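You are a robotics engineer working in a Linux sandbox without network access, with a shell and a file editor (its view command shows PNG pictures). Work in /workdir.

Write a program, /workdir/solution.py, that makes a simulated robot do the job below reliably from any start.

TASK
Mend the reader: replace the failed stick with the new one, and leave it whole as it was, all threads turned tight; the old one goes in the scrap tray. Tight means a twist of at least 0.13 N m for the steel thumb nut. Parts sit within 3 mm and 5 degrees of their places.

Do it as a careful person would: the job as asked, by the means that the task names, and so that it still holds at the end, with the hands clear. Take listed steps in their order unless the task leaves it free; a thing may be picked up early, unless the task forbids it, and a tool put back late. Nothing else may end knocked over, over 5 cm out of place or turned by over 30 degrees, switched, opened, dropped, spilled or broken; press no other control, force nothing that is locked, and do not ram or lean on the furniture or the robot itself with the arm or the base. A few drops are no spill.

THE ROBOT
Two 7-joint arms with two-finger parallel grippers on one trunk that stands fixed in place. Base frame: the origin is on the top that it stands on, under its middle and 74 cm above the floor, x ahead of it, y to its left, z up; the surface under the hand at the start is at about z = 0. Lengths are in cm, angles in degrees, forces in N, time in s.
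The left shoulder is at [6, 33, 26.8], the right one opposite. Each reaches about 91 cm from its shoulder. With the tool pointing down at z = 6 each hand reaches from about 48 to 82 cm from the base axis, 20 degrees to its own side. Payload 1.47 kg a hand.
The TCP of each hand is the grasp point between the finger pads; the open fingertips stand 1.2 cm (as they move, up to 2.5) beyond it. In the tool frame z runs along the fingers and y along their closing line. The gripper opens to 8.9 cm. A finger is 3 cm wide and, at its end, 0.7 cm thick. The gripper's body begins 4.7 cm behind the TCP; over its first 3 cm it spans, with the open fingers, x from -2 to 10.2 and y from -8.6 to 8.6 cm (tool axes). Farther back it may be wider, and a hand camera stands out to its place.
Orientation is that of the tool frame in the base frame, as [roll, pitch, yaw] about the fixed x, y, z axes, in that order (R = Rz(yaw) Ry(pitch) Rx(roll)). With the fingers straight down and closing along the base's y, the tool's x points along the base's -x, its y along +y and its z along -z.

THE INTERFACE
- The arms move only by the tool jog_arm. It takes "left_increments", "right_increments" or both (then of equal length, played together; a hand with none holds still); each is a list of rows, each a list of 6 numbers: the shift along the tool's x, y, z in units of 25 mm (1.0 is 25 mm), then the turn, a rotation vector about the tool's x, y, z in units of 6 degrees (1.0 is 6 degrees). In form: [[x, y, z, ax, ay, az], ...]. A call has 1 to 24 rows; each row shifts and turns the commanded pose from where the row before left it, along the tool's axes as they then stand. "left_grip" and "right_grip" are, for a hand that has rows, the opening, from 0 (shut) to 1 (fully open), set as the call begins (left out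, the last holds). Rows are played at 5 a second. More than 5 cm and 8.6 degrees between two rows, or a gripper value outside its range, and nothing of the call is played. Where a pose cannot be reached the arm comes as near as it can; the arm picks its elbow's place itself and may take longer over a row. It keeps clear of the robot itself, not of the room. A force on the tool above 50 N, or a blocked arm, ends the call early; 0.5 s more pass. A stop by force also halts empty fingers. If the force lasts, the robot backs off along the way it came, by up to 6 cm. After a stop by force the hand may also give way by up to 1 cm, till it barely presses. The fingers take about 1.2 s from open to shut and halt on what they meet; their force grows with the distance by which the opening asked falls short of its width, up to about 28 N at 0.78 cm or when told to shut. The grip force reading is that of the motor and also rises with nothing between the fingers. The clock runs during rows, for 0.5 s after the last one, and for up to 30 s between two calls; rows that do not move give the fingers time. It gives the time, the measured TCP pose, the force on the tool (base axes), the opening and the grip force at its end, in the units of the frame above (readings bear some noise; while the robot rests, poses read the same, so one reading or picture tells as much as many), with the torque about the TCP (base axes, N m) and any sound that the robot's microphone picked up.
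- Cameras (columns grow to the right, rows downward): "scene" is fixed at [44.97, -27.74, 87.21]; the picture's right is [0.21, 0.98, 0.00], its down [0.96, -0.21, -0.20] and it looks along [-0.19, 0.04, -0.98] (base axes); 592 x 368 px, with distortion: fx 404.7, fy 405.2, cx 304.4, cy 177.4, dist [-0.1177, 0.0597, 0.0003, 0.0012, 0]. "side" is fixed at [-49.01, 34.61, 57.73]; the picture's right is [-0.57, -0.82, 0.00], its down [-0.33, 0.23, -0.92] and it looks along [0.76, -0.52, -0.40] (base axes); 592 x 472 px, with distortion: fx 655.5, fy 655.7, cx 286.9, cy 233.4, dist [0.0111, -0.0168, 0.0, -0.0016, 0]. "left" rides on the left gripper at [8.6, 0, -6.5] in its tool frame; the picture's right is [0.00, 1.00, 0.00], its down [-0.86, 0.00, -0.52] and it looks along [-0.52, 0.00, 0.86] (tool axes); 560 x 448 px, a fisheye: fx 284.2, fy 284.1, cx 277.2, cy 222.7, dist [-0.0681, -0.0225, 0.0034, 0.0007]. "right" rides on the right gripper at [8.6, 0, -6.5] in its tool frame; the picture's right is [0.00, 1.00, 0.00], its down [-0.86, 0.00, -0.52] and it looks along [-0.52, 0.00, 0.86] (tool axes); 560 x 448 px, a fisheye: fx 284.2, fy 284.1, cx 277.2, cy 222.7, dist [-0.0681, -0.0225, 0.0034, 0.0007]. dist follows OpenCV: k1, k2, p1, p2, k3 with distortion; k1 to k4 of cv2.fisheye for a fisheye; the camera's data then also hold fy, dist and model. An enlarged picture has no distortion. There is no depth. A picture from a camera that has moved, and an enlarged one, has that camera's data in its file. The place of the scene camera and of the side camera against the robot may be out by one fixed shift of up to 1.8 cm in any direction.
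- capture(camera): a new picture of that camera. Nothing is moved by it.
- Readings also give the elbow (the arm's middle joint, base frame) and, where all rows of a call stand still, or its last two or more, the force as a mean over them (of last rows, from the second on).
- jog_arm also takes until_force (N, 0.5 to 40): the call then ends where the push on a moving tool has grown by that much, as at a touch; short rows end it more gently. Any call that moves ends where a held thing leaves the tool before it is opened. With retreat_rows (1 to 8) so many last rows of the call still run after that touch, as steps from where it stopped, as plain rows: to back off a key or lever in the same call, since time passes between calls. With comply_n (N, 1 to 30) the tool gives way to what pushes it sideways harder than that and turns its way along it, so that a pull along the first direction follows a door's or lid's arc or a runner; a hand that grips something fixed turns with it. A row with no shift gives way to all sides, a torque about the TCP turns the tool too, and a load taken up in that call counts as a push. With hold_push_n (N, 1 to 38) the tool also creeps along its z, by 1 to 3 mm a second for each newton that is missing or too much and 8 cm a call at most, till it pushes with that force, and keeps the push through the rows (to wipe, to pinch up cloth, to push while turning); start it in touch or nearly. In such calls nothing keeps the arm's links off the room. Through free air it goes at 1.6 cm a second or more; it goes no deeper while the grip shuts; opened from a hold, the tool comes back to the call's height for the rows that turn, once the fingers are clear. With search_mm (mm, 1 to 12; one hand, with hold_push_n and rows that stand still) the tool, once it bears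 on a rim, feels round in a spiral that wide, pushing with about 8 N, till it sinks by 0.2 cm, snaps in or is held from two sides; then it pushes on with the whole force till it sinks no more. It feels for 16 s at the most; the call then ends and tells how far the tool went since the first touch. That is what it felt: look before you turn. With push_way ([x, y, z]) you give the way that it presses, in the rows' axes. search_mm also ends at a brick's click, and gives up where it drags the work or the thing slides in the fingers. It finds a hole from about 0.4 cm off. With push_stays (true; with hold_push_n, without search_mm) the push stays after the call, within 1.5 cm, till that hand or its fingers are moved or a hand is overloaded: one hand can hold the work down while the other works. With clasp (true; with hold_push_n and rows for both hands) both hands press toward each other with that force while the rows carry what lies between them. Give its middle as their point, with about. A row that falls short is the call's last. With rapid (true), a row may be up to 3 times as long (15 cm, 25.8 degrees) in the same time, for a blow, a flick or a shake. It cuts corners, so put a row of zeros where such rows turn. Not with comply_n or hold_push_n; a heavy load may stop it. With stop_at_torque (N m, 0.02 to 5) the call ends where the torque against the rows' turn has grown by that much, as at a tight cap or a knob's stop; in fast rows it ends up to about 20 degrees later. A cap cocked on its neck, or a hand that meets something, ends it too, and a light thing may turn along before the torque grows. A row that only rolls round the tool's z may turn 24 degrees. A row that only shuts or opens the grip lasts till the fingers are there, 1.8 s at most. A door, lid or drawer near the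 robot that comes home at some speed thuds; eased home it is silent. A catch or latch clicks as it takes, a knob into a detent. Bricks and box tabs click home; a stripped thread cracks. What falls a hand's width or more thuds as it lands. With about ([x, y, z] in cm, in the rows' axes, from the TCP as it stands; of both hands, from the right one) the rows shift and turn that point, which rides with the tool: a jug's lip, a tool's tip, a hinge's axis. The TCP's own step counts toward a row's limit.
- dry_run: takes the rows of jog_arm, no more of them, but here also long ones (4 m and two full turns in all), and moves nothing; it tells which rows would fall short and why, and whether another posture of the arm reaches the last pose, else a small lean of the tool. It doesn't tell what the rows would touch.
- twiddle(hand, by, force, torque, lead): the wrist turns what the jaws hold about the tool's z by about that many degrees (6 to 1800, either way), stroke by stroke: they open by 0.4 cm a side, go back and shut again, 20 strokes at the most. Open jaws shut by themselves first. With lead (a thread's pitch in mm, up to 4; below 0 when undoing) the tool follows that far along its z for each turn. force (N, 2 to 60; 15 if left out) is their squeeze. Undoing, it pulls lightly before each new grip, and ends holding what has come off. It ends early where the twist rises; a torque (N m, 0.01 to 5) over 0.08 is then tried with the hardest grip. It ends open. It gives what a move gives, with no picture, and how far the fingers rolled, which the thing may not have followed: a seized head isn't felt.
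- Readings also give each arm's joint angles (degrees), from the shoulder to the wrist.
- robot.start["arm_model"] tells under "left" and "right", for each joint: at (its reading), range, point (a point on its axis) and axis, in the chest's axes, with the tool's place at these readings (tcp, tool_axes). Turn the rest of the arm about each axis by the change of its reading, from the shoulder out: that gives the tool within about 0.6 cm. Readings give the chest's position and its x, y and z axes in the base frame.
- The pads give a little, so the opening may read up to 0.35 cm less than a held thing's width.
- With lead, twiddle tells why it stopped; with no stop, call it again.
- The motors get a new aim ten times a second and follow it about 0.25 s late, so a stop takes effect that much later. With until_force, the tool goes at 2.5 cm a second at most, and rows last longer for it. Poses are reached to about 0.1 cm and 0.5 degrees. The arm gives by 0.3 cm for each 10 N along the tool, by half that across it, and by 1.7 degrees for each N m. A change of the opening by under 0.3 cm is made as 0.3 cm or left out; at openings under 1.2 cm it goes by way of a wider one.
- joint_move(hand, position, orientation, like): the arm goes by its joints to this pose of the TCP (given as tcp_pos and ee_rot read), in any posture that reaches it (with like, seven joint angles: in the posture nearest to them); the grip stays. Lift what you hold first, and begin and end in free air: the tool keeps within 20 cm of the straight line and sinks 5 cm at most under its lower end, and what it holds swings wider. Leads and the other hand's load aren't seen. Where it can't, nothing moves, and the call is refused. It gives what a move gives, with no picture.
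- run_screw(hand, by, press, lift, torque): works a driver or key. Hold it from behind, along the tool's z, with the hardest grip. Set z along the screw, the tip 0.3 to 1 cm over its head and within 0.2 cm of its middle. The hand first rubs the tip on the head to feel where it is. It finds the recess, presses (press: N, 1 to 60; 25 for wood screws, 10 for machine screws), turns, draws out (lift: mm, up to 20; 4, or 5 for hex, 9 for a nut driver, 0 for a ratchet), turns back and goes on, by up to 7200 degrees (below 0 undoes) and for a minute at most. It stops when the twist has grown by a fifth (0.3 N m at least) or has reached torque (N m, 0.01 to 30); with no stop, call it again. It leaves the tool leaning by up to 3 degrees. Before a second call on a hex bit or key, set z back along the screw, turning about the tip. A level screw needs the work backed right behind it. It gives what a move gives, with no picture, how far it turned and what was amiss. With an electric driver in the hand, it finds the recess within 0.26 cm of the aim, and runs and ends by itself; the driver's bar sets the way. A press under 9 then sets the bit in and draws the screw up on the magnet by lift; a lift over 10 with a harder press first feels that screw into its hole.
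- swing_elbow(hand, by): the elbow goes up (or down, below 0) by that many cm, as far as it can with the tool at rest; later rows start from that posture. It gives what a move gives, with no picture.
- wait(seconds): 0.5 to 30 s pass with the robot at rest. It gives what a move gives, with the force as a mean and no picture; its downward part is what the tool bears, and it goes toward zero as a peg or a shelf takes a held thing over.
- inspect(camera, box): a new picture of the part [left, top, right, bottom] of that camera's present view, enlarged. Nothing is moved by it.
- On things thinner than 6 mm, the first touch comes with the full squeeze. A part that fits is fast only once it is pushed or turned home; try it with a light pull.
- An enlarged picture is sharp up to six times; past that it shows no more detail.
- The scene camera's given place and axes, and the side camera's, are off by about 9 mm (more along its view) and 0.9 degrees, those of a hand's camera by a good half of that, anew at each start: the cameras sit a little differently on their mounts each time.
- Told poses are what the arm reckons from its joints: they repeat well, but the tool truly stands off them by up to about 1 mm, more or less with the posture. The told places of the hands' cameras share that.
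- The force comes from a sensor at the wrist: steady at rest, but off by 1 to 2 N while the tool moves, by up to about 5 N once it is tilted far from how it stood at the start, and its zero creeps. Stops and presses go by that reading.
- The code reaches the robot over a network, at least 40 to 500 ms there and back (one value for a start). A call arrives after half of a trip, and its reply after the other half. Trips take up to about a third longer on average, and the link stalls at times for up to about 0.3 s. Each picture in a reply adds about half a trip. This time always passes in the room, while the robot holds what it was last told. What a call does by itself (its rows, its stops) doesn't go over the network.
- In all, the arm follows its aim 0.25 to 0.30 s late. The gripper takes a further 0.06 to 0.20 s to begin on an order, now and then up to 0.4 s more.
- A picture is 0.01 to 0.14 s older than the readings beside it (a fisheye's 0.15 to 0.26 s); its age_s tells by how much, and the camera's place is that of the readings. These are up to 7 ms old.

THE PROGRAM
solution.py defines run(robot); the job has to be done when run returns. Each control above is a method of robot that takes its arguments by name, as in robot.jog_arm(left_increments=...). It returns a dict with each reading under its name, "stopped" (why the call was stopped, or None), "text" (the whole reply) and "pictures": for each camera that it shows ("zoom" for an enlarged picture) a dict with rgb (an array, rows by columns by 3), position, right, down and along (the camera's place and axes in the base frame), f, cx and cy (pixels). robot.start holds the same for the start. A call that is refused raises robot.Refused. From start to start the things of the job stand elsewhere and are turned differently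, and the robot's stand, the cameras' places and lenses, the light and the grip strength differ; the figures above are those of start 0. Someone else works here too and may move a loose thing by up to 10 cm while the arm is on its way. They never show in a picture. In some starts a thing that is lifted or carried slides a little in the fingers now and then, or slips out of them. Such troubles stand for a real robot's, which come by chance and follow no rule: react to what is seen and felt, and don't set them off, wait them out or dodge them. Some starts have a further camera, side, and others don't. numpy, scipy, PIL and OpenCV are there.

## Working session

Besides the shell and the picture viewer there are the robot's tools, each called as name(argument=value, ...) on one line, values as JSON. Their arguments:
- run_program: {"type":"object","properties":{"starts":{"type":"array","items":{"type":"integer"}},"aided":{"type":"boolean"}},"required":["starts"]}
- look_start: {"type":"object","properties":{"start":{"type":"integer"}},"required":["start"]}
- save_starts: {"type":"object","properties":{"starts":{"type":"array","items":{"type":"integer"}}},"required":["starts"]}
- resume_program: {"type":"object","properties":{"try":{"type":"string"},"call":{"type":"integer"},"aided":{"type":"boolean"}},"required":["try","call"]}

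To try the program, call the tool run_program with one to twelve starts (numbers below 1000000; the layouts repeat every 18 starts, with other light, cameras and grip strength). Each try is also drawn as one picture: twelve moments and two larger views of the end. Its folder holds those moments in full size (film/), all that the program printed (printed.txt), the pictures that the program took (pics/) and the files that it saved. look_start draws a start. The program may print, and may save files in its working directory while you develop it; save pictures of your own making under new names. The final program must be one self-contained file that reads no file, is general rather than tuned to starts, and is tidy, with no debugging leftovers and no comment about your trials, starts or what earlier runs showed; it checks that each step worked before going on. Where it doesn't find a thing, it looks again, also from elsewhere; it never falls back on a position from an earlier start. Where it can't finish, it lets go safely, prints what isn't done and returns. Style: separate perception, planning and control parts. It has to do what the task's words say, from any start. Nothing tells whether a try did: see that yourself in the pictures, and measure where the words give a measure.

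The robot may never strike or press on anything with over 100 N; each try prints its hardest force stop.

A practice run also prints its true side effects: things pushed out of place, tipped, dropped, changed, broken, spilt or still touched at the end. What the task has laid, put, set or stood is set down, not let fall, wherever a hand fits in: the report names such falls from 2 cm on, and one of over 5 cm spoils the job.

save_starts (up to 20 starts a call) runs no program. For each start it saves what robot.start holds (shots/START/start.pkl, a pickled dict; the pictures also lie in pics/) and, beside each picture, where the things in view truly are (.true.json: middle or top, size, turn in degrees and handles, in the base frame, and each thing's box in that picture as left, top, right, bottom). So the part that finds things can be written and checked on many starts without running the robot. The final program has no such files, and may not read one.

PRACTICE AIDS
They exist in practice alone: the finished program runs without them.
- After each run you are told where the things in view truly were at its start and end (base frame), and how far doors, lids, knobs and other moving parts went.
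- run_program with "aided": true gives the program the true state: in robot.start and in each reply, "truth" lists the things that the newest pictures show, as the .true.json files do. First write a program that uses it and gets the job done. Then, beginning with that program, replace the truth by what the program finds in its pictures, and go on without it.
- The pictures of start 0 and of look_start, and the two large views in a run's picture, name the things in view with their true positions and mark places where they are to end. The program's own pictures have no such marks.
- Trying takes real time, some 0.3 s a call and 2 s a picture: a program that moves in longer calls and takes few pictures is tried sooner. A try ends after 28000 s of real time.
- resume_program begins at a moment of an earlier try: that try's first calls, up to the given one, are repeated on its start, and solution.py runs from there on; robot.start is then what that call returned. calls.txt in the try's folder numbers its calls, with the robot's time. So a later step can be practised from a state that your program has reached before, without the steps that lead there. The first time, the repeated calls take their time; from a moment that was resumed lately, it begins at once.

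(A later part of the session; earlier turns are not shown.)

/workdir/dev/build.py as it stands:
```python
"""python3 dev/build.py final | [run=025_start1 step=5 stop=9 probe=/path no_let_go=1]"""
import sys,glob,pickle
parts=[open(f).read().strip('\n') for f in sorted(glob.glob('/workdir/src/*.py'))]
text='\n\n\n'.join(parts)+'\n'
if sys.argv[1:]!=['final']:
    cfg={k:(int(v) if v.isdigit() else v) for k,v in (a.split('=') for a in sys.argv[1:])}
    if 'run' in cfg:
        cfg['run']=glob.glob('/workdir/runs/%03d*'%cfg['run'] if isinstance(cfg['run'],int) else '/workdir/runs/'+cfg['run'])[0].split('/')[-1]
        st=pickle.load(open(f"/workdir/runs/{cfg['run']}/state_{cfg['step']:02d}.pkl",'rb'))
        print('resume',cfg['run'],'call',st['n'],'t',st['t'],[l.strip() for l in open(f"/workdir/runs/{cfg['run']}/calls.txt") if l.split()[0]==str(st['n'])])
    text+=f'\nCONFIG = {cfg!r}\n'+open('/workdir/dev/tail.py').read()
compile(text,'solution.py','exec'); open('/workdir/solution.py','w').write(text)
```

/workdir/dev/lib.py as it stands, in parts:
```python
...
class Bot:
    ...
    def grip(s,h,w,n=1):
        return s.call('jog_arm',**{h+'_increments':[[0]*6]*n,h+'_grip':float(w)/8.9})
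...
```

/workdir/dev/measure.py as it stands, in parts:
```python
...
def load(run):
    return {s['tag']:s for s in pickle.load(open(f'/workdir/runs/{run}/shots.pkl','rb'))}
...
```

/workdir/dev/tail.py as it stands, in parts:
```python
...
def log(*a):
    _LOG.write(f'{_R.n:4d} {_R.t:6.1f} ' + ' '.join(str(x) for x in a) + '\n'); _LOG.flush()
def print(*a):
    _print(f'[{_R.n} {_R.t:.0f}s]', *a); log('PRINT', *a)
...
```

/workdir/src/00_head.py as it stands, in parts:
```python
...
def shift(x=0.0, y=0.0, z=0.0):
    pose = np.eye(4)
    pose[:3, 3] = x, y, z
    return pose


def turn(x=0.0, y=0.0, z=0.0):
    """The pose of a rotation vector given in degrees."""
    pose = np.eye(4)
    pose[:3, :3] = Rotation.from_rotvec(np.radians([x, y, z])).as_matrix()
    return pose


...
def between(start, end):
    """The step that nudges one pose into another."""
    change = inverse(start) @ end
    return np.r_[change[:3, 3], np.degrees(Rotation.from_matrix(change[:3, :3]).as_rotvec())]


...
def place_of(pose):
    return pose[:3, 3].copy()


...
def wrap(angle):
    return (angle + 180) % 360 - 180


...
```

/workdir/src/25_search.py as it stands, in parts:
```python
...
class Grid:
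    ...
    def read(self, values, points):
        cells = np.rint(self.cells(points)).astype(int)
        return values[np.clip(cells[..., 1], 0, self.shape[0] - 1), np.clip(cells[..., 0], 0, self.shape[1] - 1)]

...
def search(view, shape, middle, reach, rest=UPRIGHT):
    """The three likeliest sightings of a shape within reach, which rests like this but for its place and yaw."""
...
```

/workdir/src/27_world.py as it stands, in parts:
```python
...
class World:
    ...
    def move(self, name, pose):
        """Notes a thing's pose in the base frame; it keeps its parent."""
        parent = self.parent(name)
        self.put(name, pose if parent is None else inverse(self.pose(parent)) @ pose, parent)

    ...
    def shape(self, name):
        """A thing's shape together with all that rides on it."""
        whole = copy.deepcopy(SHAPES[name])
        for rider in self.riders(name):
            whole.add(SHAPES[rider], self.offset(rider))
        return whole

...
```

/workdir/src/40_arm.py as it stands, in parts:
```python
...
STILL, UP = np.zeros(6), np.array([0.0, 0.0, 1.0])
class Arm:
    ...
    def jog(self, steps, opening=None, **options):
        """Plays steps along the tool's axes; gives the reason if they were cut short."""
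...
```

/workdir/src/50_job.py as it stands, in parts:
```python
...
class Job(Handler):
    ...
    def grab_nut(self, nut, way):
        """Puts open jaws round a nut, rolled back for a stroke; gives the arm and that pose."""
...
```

```bash
cd /workdir && cat > dev/first.py <<'EOF'
import glob,re,sys
for d in sorted(glob.glob('/workdir/runs/05[0-9]_*')):
    try: L=open(d+'/log.txt').read().split('\n')
    except: continue
    out=[]
    for step in ('===== 1 ','===== 2 '):
        i=next((k for k,l in enumerate(L) if step in l),None)
        if i is None: continue
        S=[]
        for l in L[i:]:
            if 'LOOSEN' in l: break
            if 'grip=1.1' in l:
                T=re.search(r'T \[(.*?)\] w (\S+)',l); S.append(('%s/%s%s'%(T[1].split(',')[2].strip(),T[2],'S' if 'STOP' in l else '')))
        out.append(' '.join(S[:6]))
    print(d.split('/')[-1], ' | '.join(out))
EOF
python3 dev/first.py
```

```text
050_start133 -0.01/2.12 -0.02/2.21 | -0.02/2.12 -0.01/2.21
050_start141 0.01/2.12 -0.03/2.2 | 0.01/2.12 -0.02/2.2
050_start144 -0.03/2.12 -0.02/2.2 | -0.02/2.12 -0.02/2.2
050_start146 -0.01/2.13 0.0/2.2 | -0.01/2.13 -0.01/2.2
050_start149 -0.01/2.12 0.0/2.2 | 0.01/2.12 -0.02/2.2
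050_start150 0.01/2.12 0.0/2.21 | 0.02/2.12 0.0/2.21
050_start152 0.0/2.11 0.01/2.2 | -0.01/2.11 0.02/2.2
050_start155 -0.02/2.13 -0.01/2.2 | 0.0/2.13 0.02/2.2
050_start158 0.02/2.12 0.0/2.2 | 0.01/2.12 0.0/2.2
050_start159 0.0/2.11 0.0/2.21 | 0.0/2.11 0.02/2.21
050_start160 -0.03/2.11 0.0/2.2 | -0.01/2.11 -0.02/2.2
050_start161 0.0/2.11 0.0/2.21 | 0.01/2.11 0.0/2.21
051_start133 -0.01/2.12 -0.01/2.21 | -0.01/2.12 0.0/2.21
051_start144 0.02/2.12 -0.02/2.2 | -0.02/2.12 0.0/2.2
051_start146 -0.01/2.13 -0.01/2.2 | 0.02/2.13 0.01/2.2
051_start162 -0.02/2.12 -0.01/2.2 | -0.03/2.12 -0.01/2.2
051_start163 -0.01/2.11 0.03/2.21 | -0.01/2.11 0.02/2.21
051_start165 0.02/2.12 0.0/2.21 | -0.02/2.12 0.0/2.21
051_start166 0.0/2.12 -0.02/2.19 | -0.01/2.12 -0.03/2.19
051_start171 -0.01/2.11 -0.02/2.21 | 0.02/2.11 0.0/2.21
051_start172 -0.01/2.12 0.0/2.2 | -0.02/2.12 -0.01/2.2
051_start174 0.01/2.12 0.01/2.21 | -0.01/2.12 -0.02/2.21
051_start175 0.0/2.11 -0.03/2.2 | -0.02/2.11 -0.01/2.2
051_start177 0.0/2.12 0.01/2.2 | 0.01/2.12 -0.01/2.2
052_start177 
053_start178 -0.04/2.11 0.01/2.21 | 0.03/2.11 0.02/2.21
053_start179 0.0/2.13 -0.01/2.21 | -0.01/2.13 -0.02/2.21
053_start180 -0.02/2.12 0.0/2.2 | 0.02/2.12 0.01/2.2
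053_start181 0.0/2.12 0.01/2.21 | -0.01/2.12 0.0/2.21
053_start182 -0.02/2.12 -0.01/2.2 | 0.02/2.12 -0.01/2.2
053_start183 -0.01/2.12 -0.03/2.2 | -0.02/2.12 -0.03/2.2
053_start184 0.01/2.11 0.01/2.21 | 0.0/2.11 -0.01/2.21
053_start185 0.0/2.12 0.0/2.2 | -0.01/2.12 0.01/2.2
053_start186 0.01/2.11 -0.01/2.21 | -0.01/2.11 0.0/2.21
053_start187 -0.02/2.11 -0.01/2.21 | 0.01/2.11 -0.02/2.21
053_start195 -0.01/2.13 0.02/2.21 | 0.03/2.13 -0.01/2.21
053_start213 -0.02/2.12 -0.01/2.2 | 0.03/2.12 0.03/2.2
054_start188 0.0/2.13 0.0/2.19 | 0.02/2.13 -0.01/2.19
054_start189 -0.02/2.13 -0.02/2.2 | 0.0/2.13 -0.01/2.2
054_start190 -0.02/2.11 0.01/2.18 | -0.03/2.11 -0.02/2.18
054_start191 0.01/2.11 -0.01/2.21 | -0.03/2.11 -0.03/2.21
054_start192 0.03/2.11 0.01/2.2 | 0.03/2.11 0.0/2.2
054_start193 0.02/2.11 0.01/2.2 | -0.01/2.11 0.01/2.2
054_start194 -0.01/2.13 0.0/2.21 | 0.03/2.13 0.04/2.21
054_start196 0.01/2.12 -0.02/2.2 | 0.0/2.12 0.0/2.2
054_start197 0.03/2.12 -0.01/2.2 | -0.01/2.12 -0.01/2.2
054_start198 0.01/2.12 0.02/2.2 | -0.01/2.12 -0.01/2.2
054_start216 -0.02/2.11 -0.01/2.2 | 0.01/2.11 -0.01/2.2
054_start231 0.0/2.12 0.04/2.2 | 0.03/2.12 0.02/2.2
055_start199 0.01/2.12 0.0/2.19 | 0.0/2.12 0.01/2.19
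055_start200 0.0/2.11 0.0/2.2 | -0.01/2.11 0.0/2.2
055_start201 0.0/2.12 -0.02/2.2 | 0.0/2.12 -0.01/2.2
055_start202 0.0/2.11 -0.03/2.2 | 0.0/2.11 0.0/2.2
055_start203 0.01/2.13 -0.01/2.2 | 0.04/2.13 0.02/2.2
055_start204 -0.02/2.11 -0.03/2.2 | 0.01/2.11 0.02/2.2
055_start205 -0.01/2.12 -0.02/2.2 | 0.0/2.12 0.0/2.2
055_start206 -0.01/2.11 -0.01/2.21 | -0.01/2.11 0.0/2.21
055_start207 0.01/2.11 0.02/2.21 | 0.0/2.11 0.0/2.21
055_start208 -0.01/2.11 0.01/2.2 | 0.02/2.11 0.0/2.2
055_start209 -0.01/2.13 0.0/2.2 | 0.0/2.13 -0.01/2.2
055_start210 -0.02/2.11 0.0/2.18 | 0.01/2.11 0.0/2.18
056_start211 -0.02/2.13 0.0/2.19 | 0.01/2.13 0.0/2.19
056_start212 0.01/2.11 -0.01/2.21 | -0.1/2.16 0.1/2.16S -0.06/2.16 0.09/2.16S -0.11/2.16 0.11/2.16S
056_start214 -0.01/2.12 -0.02/2.2 | 0.01/2.12 0.0/2.2
056_start215 0.0/2.13 0.01/2.2 | 0.02/2.13 -0.02/2.2
056_start217 -0.01/2.11 -0.02/2.21 | 0.01/2.11 0.0/2.21
056_start218 -0.01/2.13 0.0/2.2 | 0.0/2.13 -0.02/2.2
056_start219 -0.01/2.11 0.01/2.21 | -0.03/2.11 0.0/2.21
056_start220 -0.02/2.11 0.02/2.2 | -0.02/2.11 -0.03/2.2
056_start221 0.0/2.11 -0.01/2.21 | -0.02/2.11 -0.01/2.21
056_start222 0.02/2.12 0.01/2.2 | 0.0/2.12 0.02/2.2
056_start224 -0.02/2.12 -0.03/2.2 | -0.04/2.12 -0.02/2.2
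056_start249 0.01/2.12 -0.02/2.21 | -0.17/2.21 0.14/2.12S -0.13/2.21 0.1/2.12S -0.19/2.21 0.12/2.12S
057_start212 0.01/2.11 -0.01/2.21 | -0.02/2.11 -0.03/2.21 -0.01/2.16 -0.02/2.16 -0.03/2.21 0.01/2.16
057_start249 0.0/2.12 -0.03/2.21 | -0.03/2.12 -0.02/2.21 -0.03/2.16 0.01/2.16 -0.04/2.21 -0.03/2.16
```

```bash
cd /workdir && cat > dev/p_power.py <<'EOF'
def go(job, robot):
    mode = int(os.getcwd().split('start')[-1]) % 2
    arm, start = job.grab_nut('first nut', 1)
    def yaw():
        robot.capture(camera=arm.name)
        t = min([t for t in robot.truth if t['name'] == 'steel thumb nut'], key=lambda t: np.linalg.norm(np.array(t['centre']) - place_of(arm.pose)))
        r = [t['yaw'] for t in robot.truth if t['name'] in ('reader base', 'fan hood')]
        return wrap(t['yaw'] - r[0]), r[0]
    def show(tag): _print(tag, 'roll %.1f' % between(start, arm.pose)[5], 'Tz', arm.torque[2], 'w', arm.opening, 'ff', robot.last[arm.name + '_finger_force'], 'nut/reader', yaw(), arm.heard or '')
    def back(p=None):
        arm.grip(3.0); arm.move(start if p is None else p, pace=1)
    R = lambda a: [0, 0, 0, 0, 0, a]
    def way(tag, n, rows, grip=0.0, at=None, **k):
        for i in range(n):
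            back(at)
            try: s = arm.jog([STILL] + rows, grip, **k)
            except Failure as e: _print(tag, e); return
        show(tag + (' STOP' if s else ''))
    def tw(**k):
        back(); r = robot.twiddle(hand=arm.name, **k); arm.read(r); arm.aim = arm.pose; show(f'twiddle {r["stopped"]}')
    r = robot.inspect(camera=arm.name, box=[200, 150, 360, 310]); cv2.imwrite('nut.png', r['pictures']['zoom']['rgb'][:, :, ::-1])
    show('begin')
    way('slow 1.1', 3, [R(47 / 12)] * 12, 1.1)
    way('slow 0', 3, [R(47 / 12)] * 12)
    if mode == 0:
        way('fast 0', 3, [R(23.5)] * 2)
        way('fast 0', 3, [R(23.5)] * 2)
        way('rapid', 3, [R(47), STILL], rapid=True)
        way('rapid', 3, [R(47), STILL], rapid=True)
        way('rapid', 6, [R(47), STILL], rapid=True)
        tw(by=40, torque=1.0, force=60)
    else:
        tw(by=40, torque=1.0, force=60)
        way('tilt x', 3, [[0, 0, 0, 4, 0, 0]] + [R(47 / 12)] * 12)
        way('rock x', 3, [[0, 0, 0, 3, 0, 0]] + [[0, 0, 0, 6 * (-1) ** (k + 1), 0, 47 / 12] for k in range(12)])
        for x in (0.7, 1.1, 1.4, -1.1, -1.4):
            rows = [between(shift(x), turn(z=47 / 12) @ shift(x))] * 12
            way(f'edge {x}', 2, rows, at=start @ shift(x))
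    back(start @ turn(z=47))
    for k in range(6):
        arm.jog([STILL, R(-47), STILL], 0.0, rapid=True); show('undo rapid'); back(start @ turn(z=47))
    raise SystemExit
go(job, robot)
EOF
python3 dev/build.py probe=/workdir/dev/p_power.py probe_step=1
```

```text
(no output)
```

run_program(starts=[20,21], aided=true)

```text
start 20: the program ran to its end; ended at 512 s after 255 calls; force stops 0; side effects: none; picture: runs/058_start20/film.png
truly, at the start (base frame, cm): reader base middle [29.4, -1.4, 2.0], turned -131.0 degrees; heat sink middle [29.4, -1.4, 3.1], turned -131.0 degrees; fan hood middle [29.4, -1.4, 3.8], turned -131.0 degrees; new stick middle [13.7, -14.3, 0.4], turned 26.0 degrees; steel thumb nut middle [34.6, 4.6, 3.5], turned -131.0 degrees; steel thumb nut middle [24.2, -7.5, 3.5], turned -131.0 degrees; scrap tray top [30.0, -23.3, 0.4], turned -90.0 degrees; reader leaflet middle [59.4, -4.2, 13.3], turned -83.0 degrees; side panel middle [42.1, 26.7, 5.8], turned -90.0 degrees; side panel middle [38.5, 26.7, 5.8], turned -90.0 degrees; side panel holder middle [40.0, 26.7, 0.8], turned -90.0 degrees; red thumb nut middle [28.5, 18.2, 0.6], turned -90.0 degrees; red thumb nut middle [28.5, 23.7, 0.6], turned -90.0 degrees; scrap tray middle [30.0, -23.3, 1.1], turned -90.0 degrees; backup cell middle [19.5, 19.2, 2.5], turned -90.0 degrees; red thumb nut middle [28.5, 29.2, 0.6], turned -90.0 degrees
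truly, at the end (base frame, cm): reader base middle [29.5, -1.4, 2.0], turned -132.0 degrees; heat sink middle [29.5, -1.4, 3.1], turned -132.0 degrees; fan hood middle [29.5, -1.4, 3.8], turned -132.0 degrees; new stick middle [13.7, -14.3, 0.4], turned 26.0 degrees; steel thumb nut middle [34.8, 4.6, 3.5], turned -131.0 degrees; steel thumb nut middle [24.2, -7.3, 3.5], turned -152.0 degrees; scrap tray top [30.0, -23.3, 0.4], turned -90.0 degrees
ved)
rapid the robot refused a move (row 2 steps farther than a row can; nothing moved)
rapid the robot refused a move (row 2 steps farther than a row can; nothing moved)
twiddle None roll 40.2 Tz 0.0 w 3.29 ff 0.0 nut/reader (-18.0, -131.0) 
[117 246s] Trouble: the robot refused a move (row 2 steps farther than a row can; nothing moved); beginning the step again.
== 1 [120 253s] take the first nut off
begin roll -0.1 Tz 0.01 w 3.19 ff 0.0 nut/reader (-18.0, -131.0) 
slow 1.1 roll 47.2 Tz 0.13 w 2.21 ff 27.7 nut/reader (-18.0, -131.0) 
slow 0 roll 46.9 Tz 0.15 w 2.21 ff 28.0 nut/reader (-19.0, -131.0) 
fast 0 roll 46.7 Tz 0.1 w 2.21 ff 27.4 nut/reader (-19.0, -131.0) 
fast 0 roll 47.0 Tz 0.15 w 2.21 ff 27.8 nut/reader (-19.0, -131.0) 
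rapid the robot refused a move (row 2 steps farther than a row can; nothing moved)
rapid the robot refused a move (row 2 steps farther than a row can; nothing moved)
rapid the robot refused a move (row 2 steps farther than a row can; nothing moved)
twiddle None roll 39.8 Tz 0.0 w 3.29 ff 0.0 nut/reader (-19.0, -131.0) 
[183 370s] Trouble: the robot refused a move (row 2 steps farther than a row can; nothing moved); beginning the step again.
== 1 [186 377s] take the first nut off
begin roll 0.1 Tz 0.01 w 3.19 ff 0.1 nut/reader (-19.0, -131.0) 
slow 1.1 roll 47.0 Tz 0.09 w 2.21 ff 28.2 nut/reader (-20.0, -131.0) 
slow 0 roll 47.2 Tz 0.14 w 2.21 ff 27.9 nut/reader (-20.0, -131.0) 
fast 0 roll 47.0 Tz 0.15 w 2.21 ff 27.9 nut/reader (-20.0, -131.0) 
fast 0 roll 47.0 Tz 0.13 w 2.21 ff 27.4 nut/reader (-20.0, -131.0) 
rapid the robot refused a move (row 2 steps farther than a row can; nothing moved)
rapid the robot refused a move (row 2 steps farther than a row can; nothing moved)
rapid the robot refused a move (row 2 steps farther than a row can; nothing moved)
twiddle None roll 40.2 Tz 0.01 w 3.29 ff 0.1 nut/reader (-21.0, -131.0) 
[249 493s] Could not take the first nut off: the robot refused a move (row 2 steps farther than a row can; nothing moved).
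[255 512s] Not done: take the first nut off; take the second nut off; take the hood off; take the heat sink off; look into the reader; pull the plug; put the plug aside; draw the old stick from its socket; put the old stick in the tray; lay the new stick in; push the new stick home; push the plug in; put the heat sink on; put the hood on; put the first nut on; tighten the first nut; put the second nut on; tighten the second nut; check the work.
END calls 255 sim 512 real 634 cpu 24

start 21: the program ran to its end; ended at 686 s after 341 calls; force stops 0; side effects: none; picture: runs/058_start21/film.png
truly, at the start (base frame, cm): reader base middle [25.8, 5.0, 2.0], turned -93.0 degrees; heat sink middle [25.8, 5.0, 3.1], turned -93.0 degrees; fan hood middle [25.8, 5.0, 3.8], turned -93.0 degrees; new stick middle [22.4, -21.6, 0.4], turned 33.0 degrees; retaining plug middle [26.0, 9.2, 1.8], turned -93.0 degrees; steel thumb nut middle [26.2, 13.0, 3.5], turned -93.0 degrees; steel thumb nut middle [25.4, -3.0, 3.5], turned -93.0 degrees; failed stick middle [25.8, 4.7, 1.8], turned -3.0 degrees; scrap tray top [10.8, -18.5, 0.4], turned -55.0 degrees; side panel middle [42.1, 26.7, 5.8], turned -90.0 degrees; side panel middle [38.5, 26.7, 5.8], turned -90.0 degrees; reader leaflet middle [59.9, 3.1, 13.3], turned -86.0 degrees; side panel holder middle [40.0, 26.7, 0.8], turned -90.0 degrees; red thumb nut middle [28.5, 18.2, 0.6], turned -90.0 degrees; red thumb nut middle [28.5, 23.7, 0.6], turned -90.0 degrees; red thumb nut middle [28.5, 29.2, 0.6], turned -90.0 degrees
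truly, at the end (base frame, cm): reader base middle [27.5, 7.9, 2.0], turned -95.0 degrees; heat sink middle [27.5, 7.9, 3.1], turned -95.0 degrees; fan hood middle [27.5, 7.9, 3.8], turned -95.0 degrees; new stick middle [22.4, -21.6, 0.4], turned 33.0 degrees; retaining plug middle [27.9, 12.1, 1.8], turned -95.0 degrees; steel thumb nut middle [28.2, 15.9, 3.5], turned -95.0 degrees; steel thumb nut middle [26.8, -0.1, 3.5], turned -130.0 degrees; failed stick middle [27.5, 7.6, 1.8], turned -5.0 degrees; scrap tray top [10.8, -18.5, 0.4], turned -55.0 degrees
6 Tz 0.14 w 2.21 ff 27.9 nut/reader (-22.0, -92.0) 
[145 295s] Trouble: the robot refused a move (row 2 steps farther than a row can; nothing moved); beginning the step again.
== 1 [148 301s] take the first nut off
begin roll -0.0 Tz -0.01 w 3.19 ff 0.0 nut/reader (-21.0, -93.0) 
slow 1.1 roll 47.1 Tz 0.11 w 2.21 ff 27.6 nut/reader (-22.0, -93.0) 
slow 0 roll 47.0 Tz 0.12 w 2.21 ff 28.3 nut/reader (-22.0, -93.0) 
twiddle None roll 40.2 Tz -0.01 w 3.28 ff 0.1 nut/reader (-22.0, -93.0) 
tilt x roll 47.0 Tz 0.12 w 2.21 ff 27.9 nut/reader (-22.0, -93.0) 
rock x roll 47.2 Tz 0.05 w 2.21 ff 27.6 nut/reader (-23.0, -93.0) 
edge 0.7 roll 46.8 Tz 0.14 w 2.21 ff 27.9 nut/reader (-24.0, -93.0) 
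edge 1.1 roll 47.3 Tz 0.11 w 1.93 ff 27.6 nut/reader (-24.0, -93.0) 
edge 1.4 roll 46.7 Tz -0.02 w 0.0 ff 22.3 nut/reader (-24.0, -94.0) 
edge -1.1 roll 47.0 Tz 0.2 w 2.21 ff 28.0 nut/reader (-27.0, -92.0) 
edge -1.4 roll 47.0 Tz 0.18 w 2.21 ff 27.5 nut/reader (-28.0, -94.0) 
[239 480s] Trouble: the robot refused a move (row 2 steps farther than a row can; nothing moved); beginning the step again.
== 1 [242 487s] take the first nut off
begin roll 0.2 Tz 0.0 w 3.25 ff 0.0 nut/reader (-28.0, -94.0) 
slow 1.1 roll 46.7 Tz 0.18 w 2.21 ff 27.8 nut/reader (-28.0, -94.0) 
slow 0 roll 47.0 Tz 0.24 w 2.21 ff 28.6 nut/reader (-29.0, -94.0) 
twiddle None roll 40.1 Tz -0.01 w 3.25 ff 0.2 nut/reader (-29.0, -94.0) 
tilt x roll 46.8 Tz 0.2 w 2.21 ff 27.1 nut/reader (-29.0, -94.0) 
rock x roll 46.7 Tz 0.15 w 2.21 ff 27.9 nut/reader (-29.0, -94.0) 
edge 0.7 roll 47.0 Tz 0.23 w 2.21 ff 28.2 nut/reader (-30.0, -94.0) 
edge 1.1 roll 47.1 Tz -0.02 w 1.99 ff 28.4 nut/reader (-30.0, -95.0) 
edge 1.4 STOP roll 21.7 Tz 0.0 w 0.0 ff 22.9 nut/reader (-30.0, -98.0) 
edge -1.1 roll 46.9 Tz 0.23 w 2.16 ff 28.3 nut/reader (-31.0, -96.0) 
edge -1.4 roll 47.3 Tz 0.23 w 2.16 ff 28.0 nut/reader (-35.0, -95.0) 
[333 665s] Could not take the first nut off: the robot refused a move (row 2 steps farther than a row can; nothing moved).
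[341 686s] Not done: take the first nut off; take the second nut off; take the hood off; take the heat sink off; look into the reader; pull the plug; put the plug aside; draw the old stick from its socket; put the old stick in the tray; lay the new stick in; push the new stick home; push the plug in; put the heat sink on; put the hood on; put the first nut on; tighten the first nut; put the second nut on; tighten the second nut; check the work.
END calls 341 sim 686 real 1023 cpu 28
```

```bash
cd /workdir; for s in 20 21; do echo "-- $s"; head -16 runs/058_start$s/printed.txt | cut -c1-150; done
```

```text
-- 20
== 0 [0 0s] find the reader, the new stick and the tray
== 1 [52 116s] take the first nut off
begin roll 0.3 Tz 0.01 w 3.19 ff 0.0 nut/reader (0.0, -131.0) 
slow 1.1 roll 47.1 Tz 0.08 w 2.16 ff 28.0 nut/reader (-12.0, -131.0) 
slow 0 roll 47.0 Tz 0.0 w 2.16 ff 27.8 nut/reader (-13.0, -131.0) 
fast 0 roll 47.1 Tz 0.11 w 2.21 ff 28.1 nut/reader (-17.0, -131.0) 
fast 0 roll 47.2 Tz 0.1 w 2.21 ff 28.3 nut/reader (-18.0, -131.0) 
rapid the robot refused a move (row 2 steps farther than a row can; nothing moved)
rapid the robot refused a move (row 2 steps farther than a row can; nothing moved)
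rapid the robot refused a move (row 2 steps farther than a row can; nothing moved)
twiddle None roll 40.2 Tz 0.0 w 3.29 ff 0.0 nut/reader (-18.0, -131.0) 
[117 246s] Trouble: the robot refused a move (row 2 steps farther than a row can; nothing moved); beginning the step again.
== 1 [120 253s] take the first nut off
begin roll -0.1 Tz 0.01 w 3.19 ff 0.0 nut/reader (-18.0, -131.0) 
slow 1.1 roll 47.2 Tz 0.13 w 2.21 ff 27.7 nut/reader (-18.0, -131.0) 
slow 0 roll 46.9 Tz 0.15 w 2.21 ff 28.0 nut/reader (-19.0, -131.0) 
-- 21
== 0 [0 0s] find the reader, the new stick and the tray
== 1 [54 104s] take the first nut off
begin roll -0.1 Tz 0.0 w 3.19 ff 0.0 nut/reader (0.0, -93.0) 
slow 1.1 roll 47.2 Tz 0.05 w 2.16 ff 27.4 nut/reader (-13.0, -93.0) 
slow 0 roll 46.9 Tz 0.01 w 2.16 ff 27.7 nut/reader (-14.0, -93.0) 
twiddle None roll 40.3 Tz 0.0 w 3.28 ff 0.0 nut/reader (-14.0, -93.0) 
tilt x roll 47.1 Tz 0.07 w 2.16 ff 27.7 nut/reader (-14.0, -93.0) 
rock x roll 46.9 Tz 0.03 w 2.21 ff 28.1 nut/reader (-14.0, -93.0) 
edge 0.7 roll 46.8 Tz 0.05 w 2.16 ff 27.7 nut/reader (-15.0, -93.0) 
edge 1.1 roll 47.2 Tz 0.08 w 2.16 ff 28.1 nut/reader (-15.0, -94.0) 
edge 1.4 STOP roll 15.5 Tz -0.01 w 0.0 ff 22.6 nut/reader (-15.0, -95.0) 
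edge -1.1 roll 47.2 Tz 0.05 w 2.16 ff 28.0 nut/reader (-15.0, -93.0) 
edge -1.4 roll 46.6 Tz 0.14 w 2.21 ff 27.9 nut/reader (-22.0, -92.0) 
[145 295s] Trouble: the robot refused a move (row 2 steps farther than a row can; nothing moved); beginning the step again.
== 1 [148 301s] take the first nut off
begin roll -0.0 Tz -0.01 w 3.19 ff 0.0 nut/reader (-21.0, -93.0) 
```

View /workdir/runs/058_start21/nut.png

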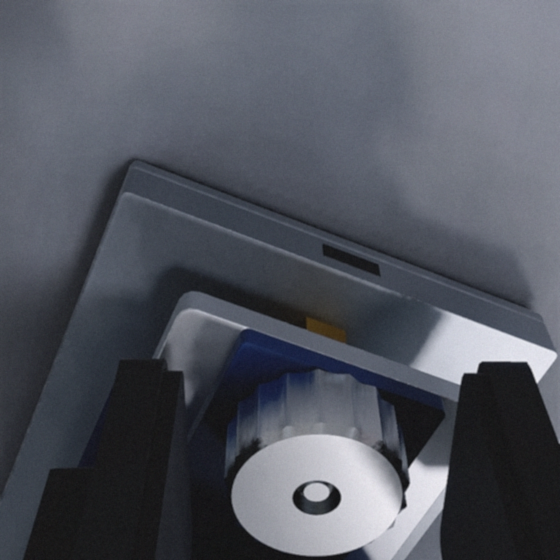

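```bash
cd /workdir && cat > dev/counts.py <<'EOF'
import glob,re,sys
for d in sorted(glob.glob('/workdir/runs/05[3-6]_*')):
    try: L=open(d+'/log.txt').read().split('\n')
    except: continue
    step=None; c={}; odd=[]; prev=None
    for l in L:
        m=re.search(r'===== (\d+) ',l)
        if m: step=int(m[1]); prev=[]
        if step in (1,2,16,18) and re.search(r'grip=1\.[17] ',l) and ('-47.' in l or ' 47.' in l):
            c[step]=c.get(step,0)+1
            T=float(re.search(r'T \[(.*?)\] w',l)[1].split(',')[2])
            if step in (1,2) and abs(T)>0.07: odd.append((step,c[step],T))
    slips=[l.split('FAIL in')[1][:45] for l in L if 'FAIL in' in l and 'slipped' in l]+['left' for l in L if 'held thing' in l]
    print(d.split('/')[-1], list(c.values()), odd[:3], len(slips))
EOF
python3 dev/counts.py
```

```text
053_start178 [48, 48, 48, 47] [] 0
053_start179 [48, 48, 48, 48] [] 0
053_start180 [48, 48] [] 0
053_start181 [48, 51, 48, 47] [] 0
053_start182 [48, 48, 47, 48] [] 0
053_start183 [48, 48, 47, 47] [] 0
053_start184 [48, 48, 48, 47] [] 3
053_start185 [48, 48, 48, 47] [] 0
053_start186 [48, 48, 48, 48] [] 3
053_start187 [48, 48, 48, 47] [] 0
053_start195 [48, 48] [] 2
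053_start213 [49, 49, 48, 48] [] 0
054_start188 [48, 48, 48, 47] [] 0
054_start189 [48, 48, 47, 47] [] 0
054_start190 [48, 48, 48, 48] [] 0
054_start191 [48, 48, 48, 47] [] 0
054_start192 [48, 48, 48, 48] [] 0
054_start193 [48, 48, 47, 47] [] 0
054_start194 [48, 48, 48, 47] [] 0
054_start196 [48, 48, 47, 47] [] 2
054_start197 [48, 48, 48, 47] [] 0
054_start198 [48, 48, 47, 48] [] 0
054_start216 [48, 48, 48, 48] [] 3
054_start231 [48, 48, 48, 48] [] 0
055_start199 [48, 48, 47, 47] [] 0
055_start200 [48, 48, 48, 47] [] 0
055_start201 [48, 48, 48, 47] [] 0
055_start202 [48, 48, 48, 47] [] 0
055_start203 [48, 48, 48, 47] [] 0
055_start204 [48, 48, 47, 47] [] 0
055_start205 [48, 48, 47, 47] [] 0
055_start206 [48, 48, 48, 47] [] 0
055_start207 [48, 48, 47, 48] [] 3
055_start208 [48, 48, 48, 47] [] 0
055_start209 [48, 48, 48, 47] [] 3
055_start210 [48, 48, 48, 48] [] 4
056_start211 [48, 48, 47, 48] [] 0
056_start212 [48, 30] [(2, 1, -0.1), (2, 2, 0.1), (2, 4, 0.09)] 0
056_start214 [48, 48, 47, 47] [] 0
056_start215 [48, 48, 48, 47] [] 0
056_start217 [48, 48, 48, 48] [] 0
056_start218 [48, 48, 48, 48] [] 0
056_start219 [48, 48, 48, 47] [] 6
056_start220 [48, 48, 48, 48] [] 6
056_start221 [48, 48] [] 3
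056_start222 [48, 48, 48, 48] [] 0
056_start224 [48, 48, 48, 47] [] 0
056_start249 [48, 30] [(2, 1, -0.17), (2, 2, 0.14), (2, 3, -0.13)] 0
```

```bash
cd /workdir && ls runs/057_start212/v_* runs/056_start249/v_* runs/057_start249/v_* | tr '\n' ' ' | sed 's#runs/##g'; cat > dev/crop.py <<'EOF'
import pickle,cv2,numpy as np,sys
ims=[]
for f in sys.argv[1:]:
    v=pickle.load(open(f,'rb')); im=cv2.imdecode(v['png'],1)[:,:,::-1]
    im=cv2.resize(im,None,fx=.75,fy=.75); cv2.putText(im,f[5:],(3,16),0,.5,(0,255,255),1); ims.append(im)
while len(ims)%3: ims.append(ims[0]*0)
cv2.imwrite('dev/m.png',np.vstack([np.hstack(ims[i:i+3]) for i in range(0,len(ims),3)]))
EOF
python3 dev/crop.py runs/056_start212/v_0181.pkl runs/056_start212/v_0208.pkl runs/056_start212/v_0235.pkl runs/057_start212/v_0181.pkl runs/056_start249/v_0201.pkl $(ls runs/056_start249/v_* | tail -1)
```

```text
056_start249/v_0006.pkl 056_start249/v_0007.pkl 056_start249/v_0008.pkl 056_start249/v_0013.pkl 056_start249/v_0014.pkl 056_start249/v_0015.pkl 056_start249/v_0018.pkl 056_start249/v_0027.pkl 056_start249/v_0047.pkl 056_start249/v_0062.pkl 056_start249/v_0064.pkl 056_start249/v_0066.pkl 056_start249/v_0072.pkl 056_start249/v_0180.pkl 056_start249/v_0189.pkl 056_start249/v_0196.pkl 056_start249/v_0201.pkl 056_start249/v_0228.pkl 056_start249/v_0255.pkl 057_start212/v_0008.pkl 057_start212/v_0014.pkl 057_start212/v_0032.pkl 057_start212/v_0047.pkl 057_start212/v_0049.pkl 057_start212/v_0051.pkl 057_start212/v_0057.pkl 057_start212/v_0165.pkl 057_start212/v_0171.pkl 057_start212/v_0178.pkl 057_start212/v_0181.pkl 057_start249/v_0006.pkl 057_start249/v_0007.pkl 057_start249/v_0008.pkl 057_start249/v_0013.pkl 057_start249/v_0014.pkl 057_start249/v_0015.pkl 057_start249/v_0018.pkl 057_start249/v_0027.pkl 057_start249/v_0045.pkl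 057_start249/v_0062.pkl 057_start249/v_0064.pkl 057_start249/v_0066.pkl 057_start249/v_0072.pkl 057_start249/v_0180.pkl 057_start249/v_0189.pkl 057_start249/v_0196.pkl 057_start249/v_0202.pkl 
```

View /workdir/dev/m.png

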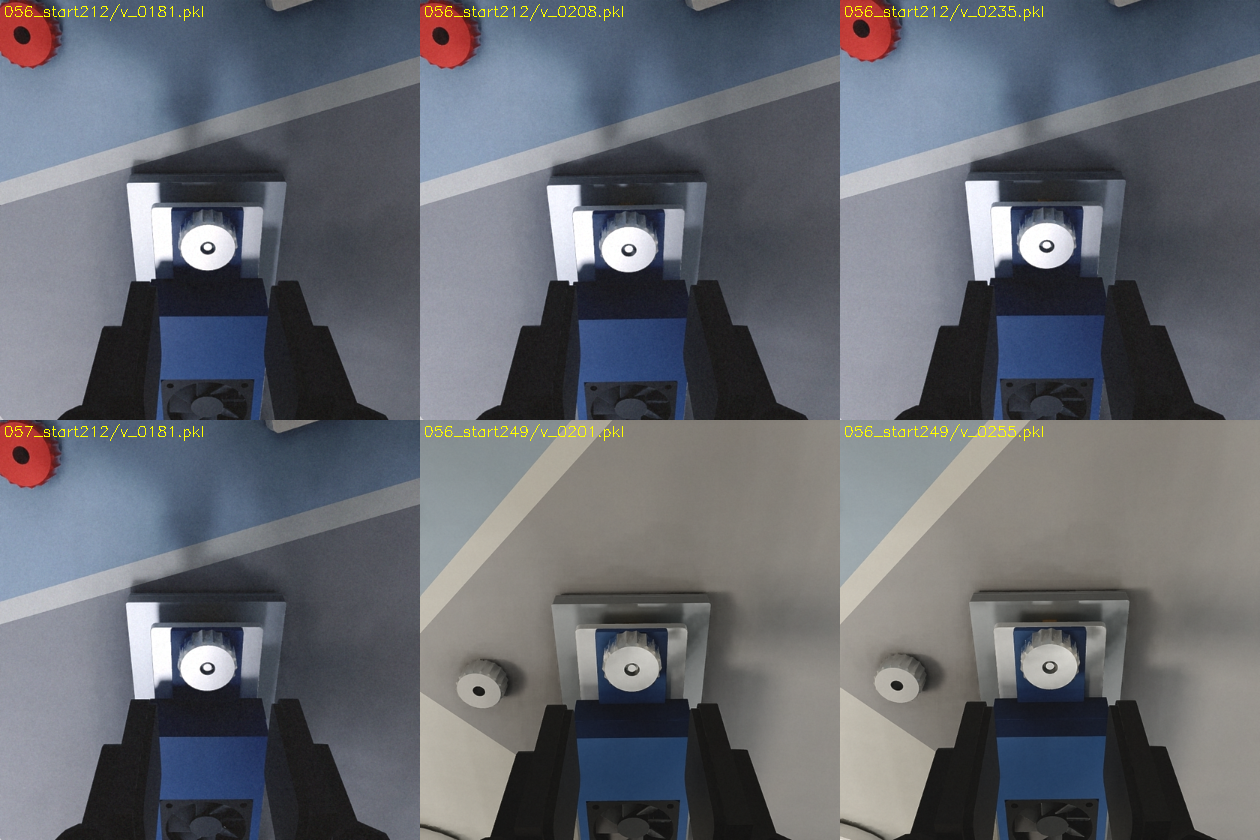

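```bash
cd /workdir && python3 - <<'EOF'
import pickle,cv2,numpy as np
ims=[]
for f in ['056_start212/v_0181','056_start212/v_0208','056_start212/v_0235','057_start212/v_0181','056_start249/v_0201','056_start249/v_0228','056_start249/v_0255','057_start249/v_0202']:
    v=pickle.load(open(f'runs/{f}.pkl','rb')); im=cv2.imdecode(v['png'],1)[:,:,::-1]
    h,w=im.shape[:2]; c=im[262:372,225:335]
    c=cv2.resize(c,None,fx=3,fy=3,interpolation=cv2.INTER_CUBIC); cv2.putText(c,f,(3,16),0,.5,(0,255,255),1); ims.append(c)
cv2.imwrite('dev/m.png',np.vstack([np.hstack(ims[:4]),np.hstack(ims[4:])]))
EOF
```

```text
(no output)
```

View /workdir/dev/m.png

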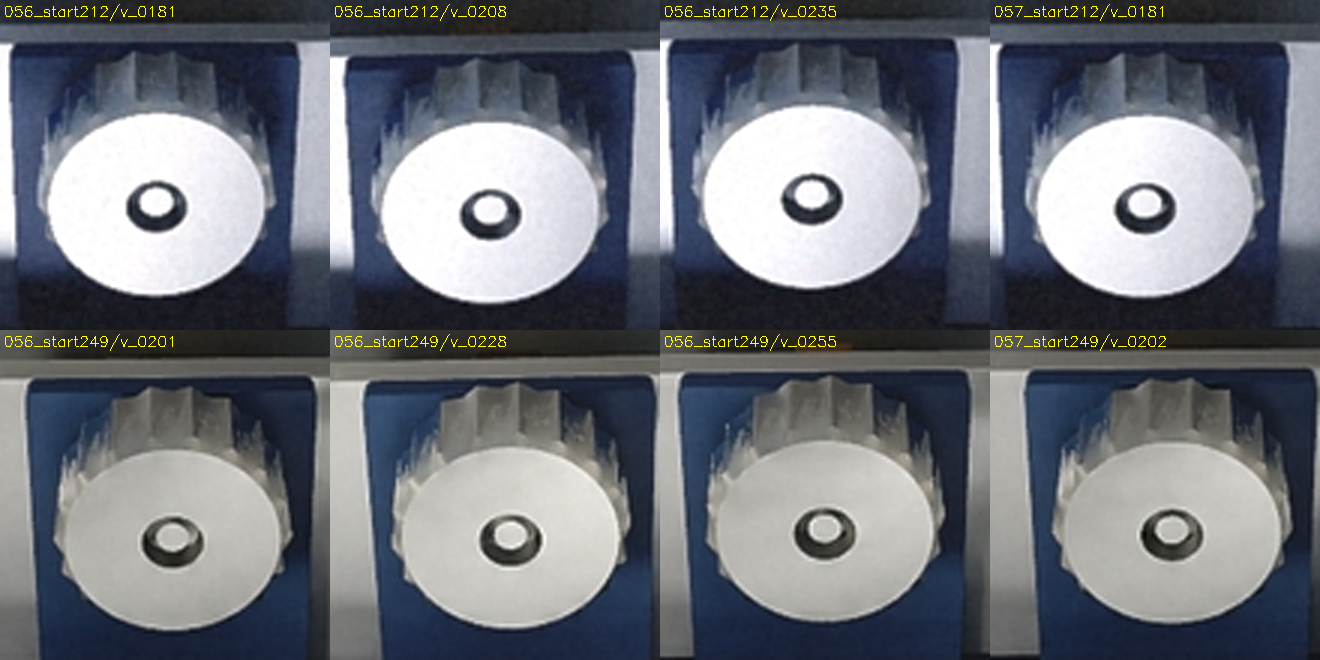

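```bash
cd /workdir && cat > dev/p_zone.py <<'EOF'
def go(job, robot):
    arm, start = job.grab_nut('second nut', -1)
    def yaw():
        robot.capture(camera=arm.name)
        t = min([t for t in robot.truth if t['name'] == 'steel thumb nut'], key=lambda t: np.linalg.norm(np.array(t['centre']) - place_of(arm.pose)))
        r = [t['yaw'] for t in robot.truth if t['name'] in ('reader base', 'fan hood')]
        return round((t['yaw'] - r[0] + 90) % 180 - 90)
    R = lambda a: [0, 0, 0, 0, 0, a]
    def state(look=True): return '%d:%s/%.2f/%.2f' % (round(-between(start, arm.pose)[5]), yaw() if look else '', arm.opening, arm.torque[2])
    arm.grip(1.1); _print('grip', state())
    for way, n in ((-1, 15), (1, 12), (-1, 12), (1, 12)):
        out = []
        for k in range(n):
            arm.jog([R(3 * way)] + [STILL] * 3); out.append(state(k % 3 == 2))
        _print('steps', *out)
    for rows, cycles in ((10, 10), (2, 10)):
        out = []
        for c in range(cycles):
            arm.jog([R(-36 / rows)] * rows); out.append(state(False))
            arm.jog([R(36 / rows)] * rows); out.append(state(c % 3 == 0))
        _print('rows', rows, *out)
    raise SystemExit
try: go(job, robot)
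except Failure as e: _print(e); raise SystemExit
EOF
python3 dev/build.py probe=/workdir/dev/p_zone.py probe_step=1
```

```text
(no output)
```

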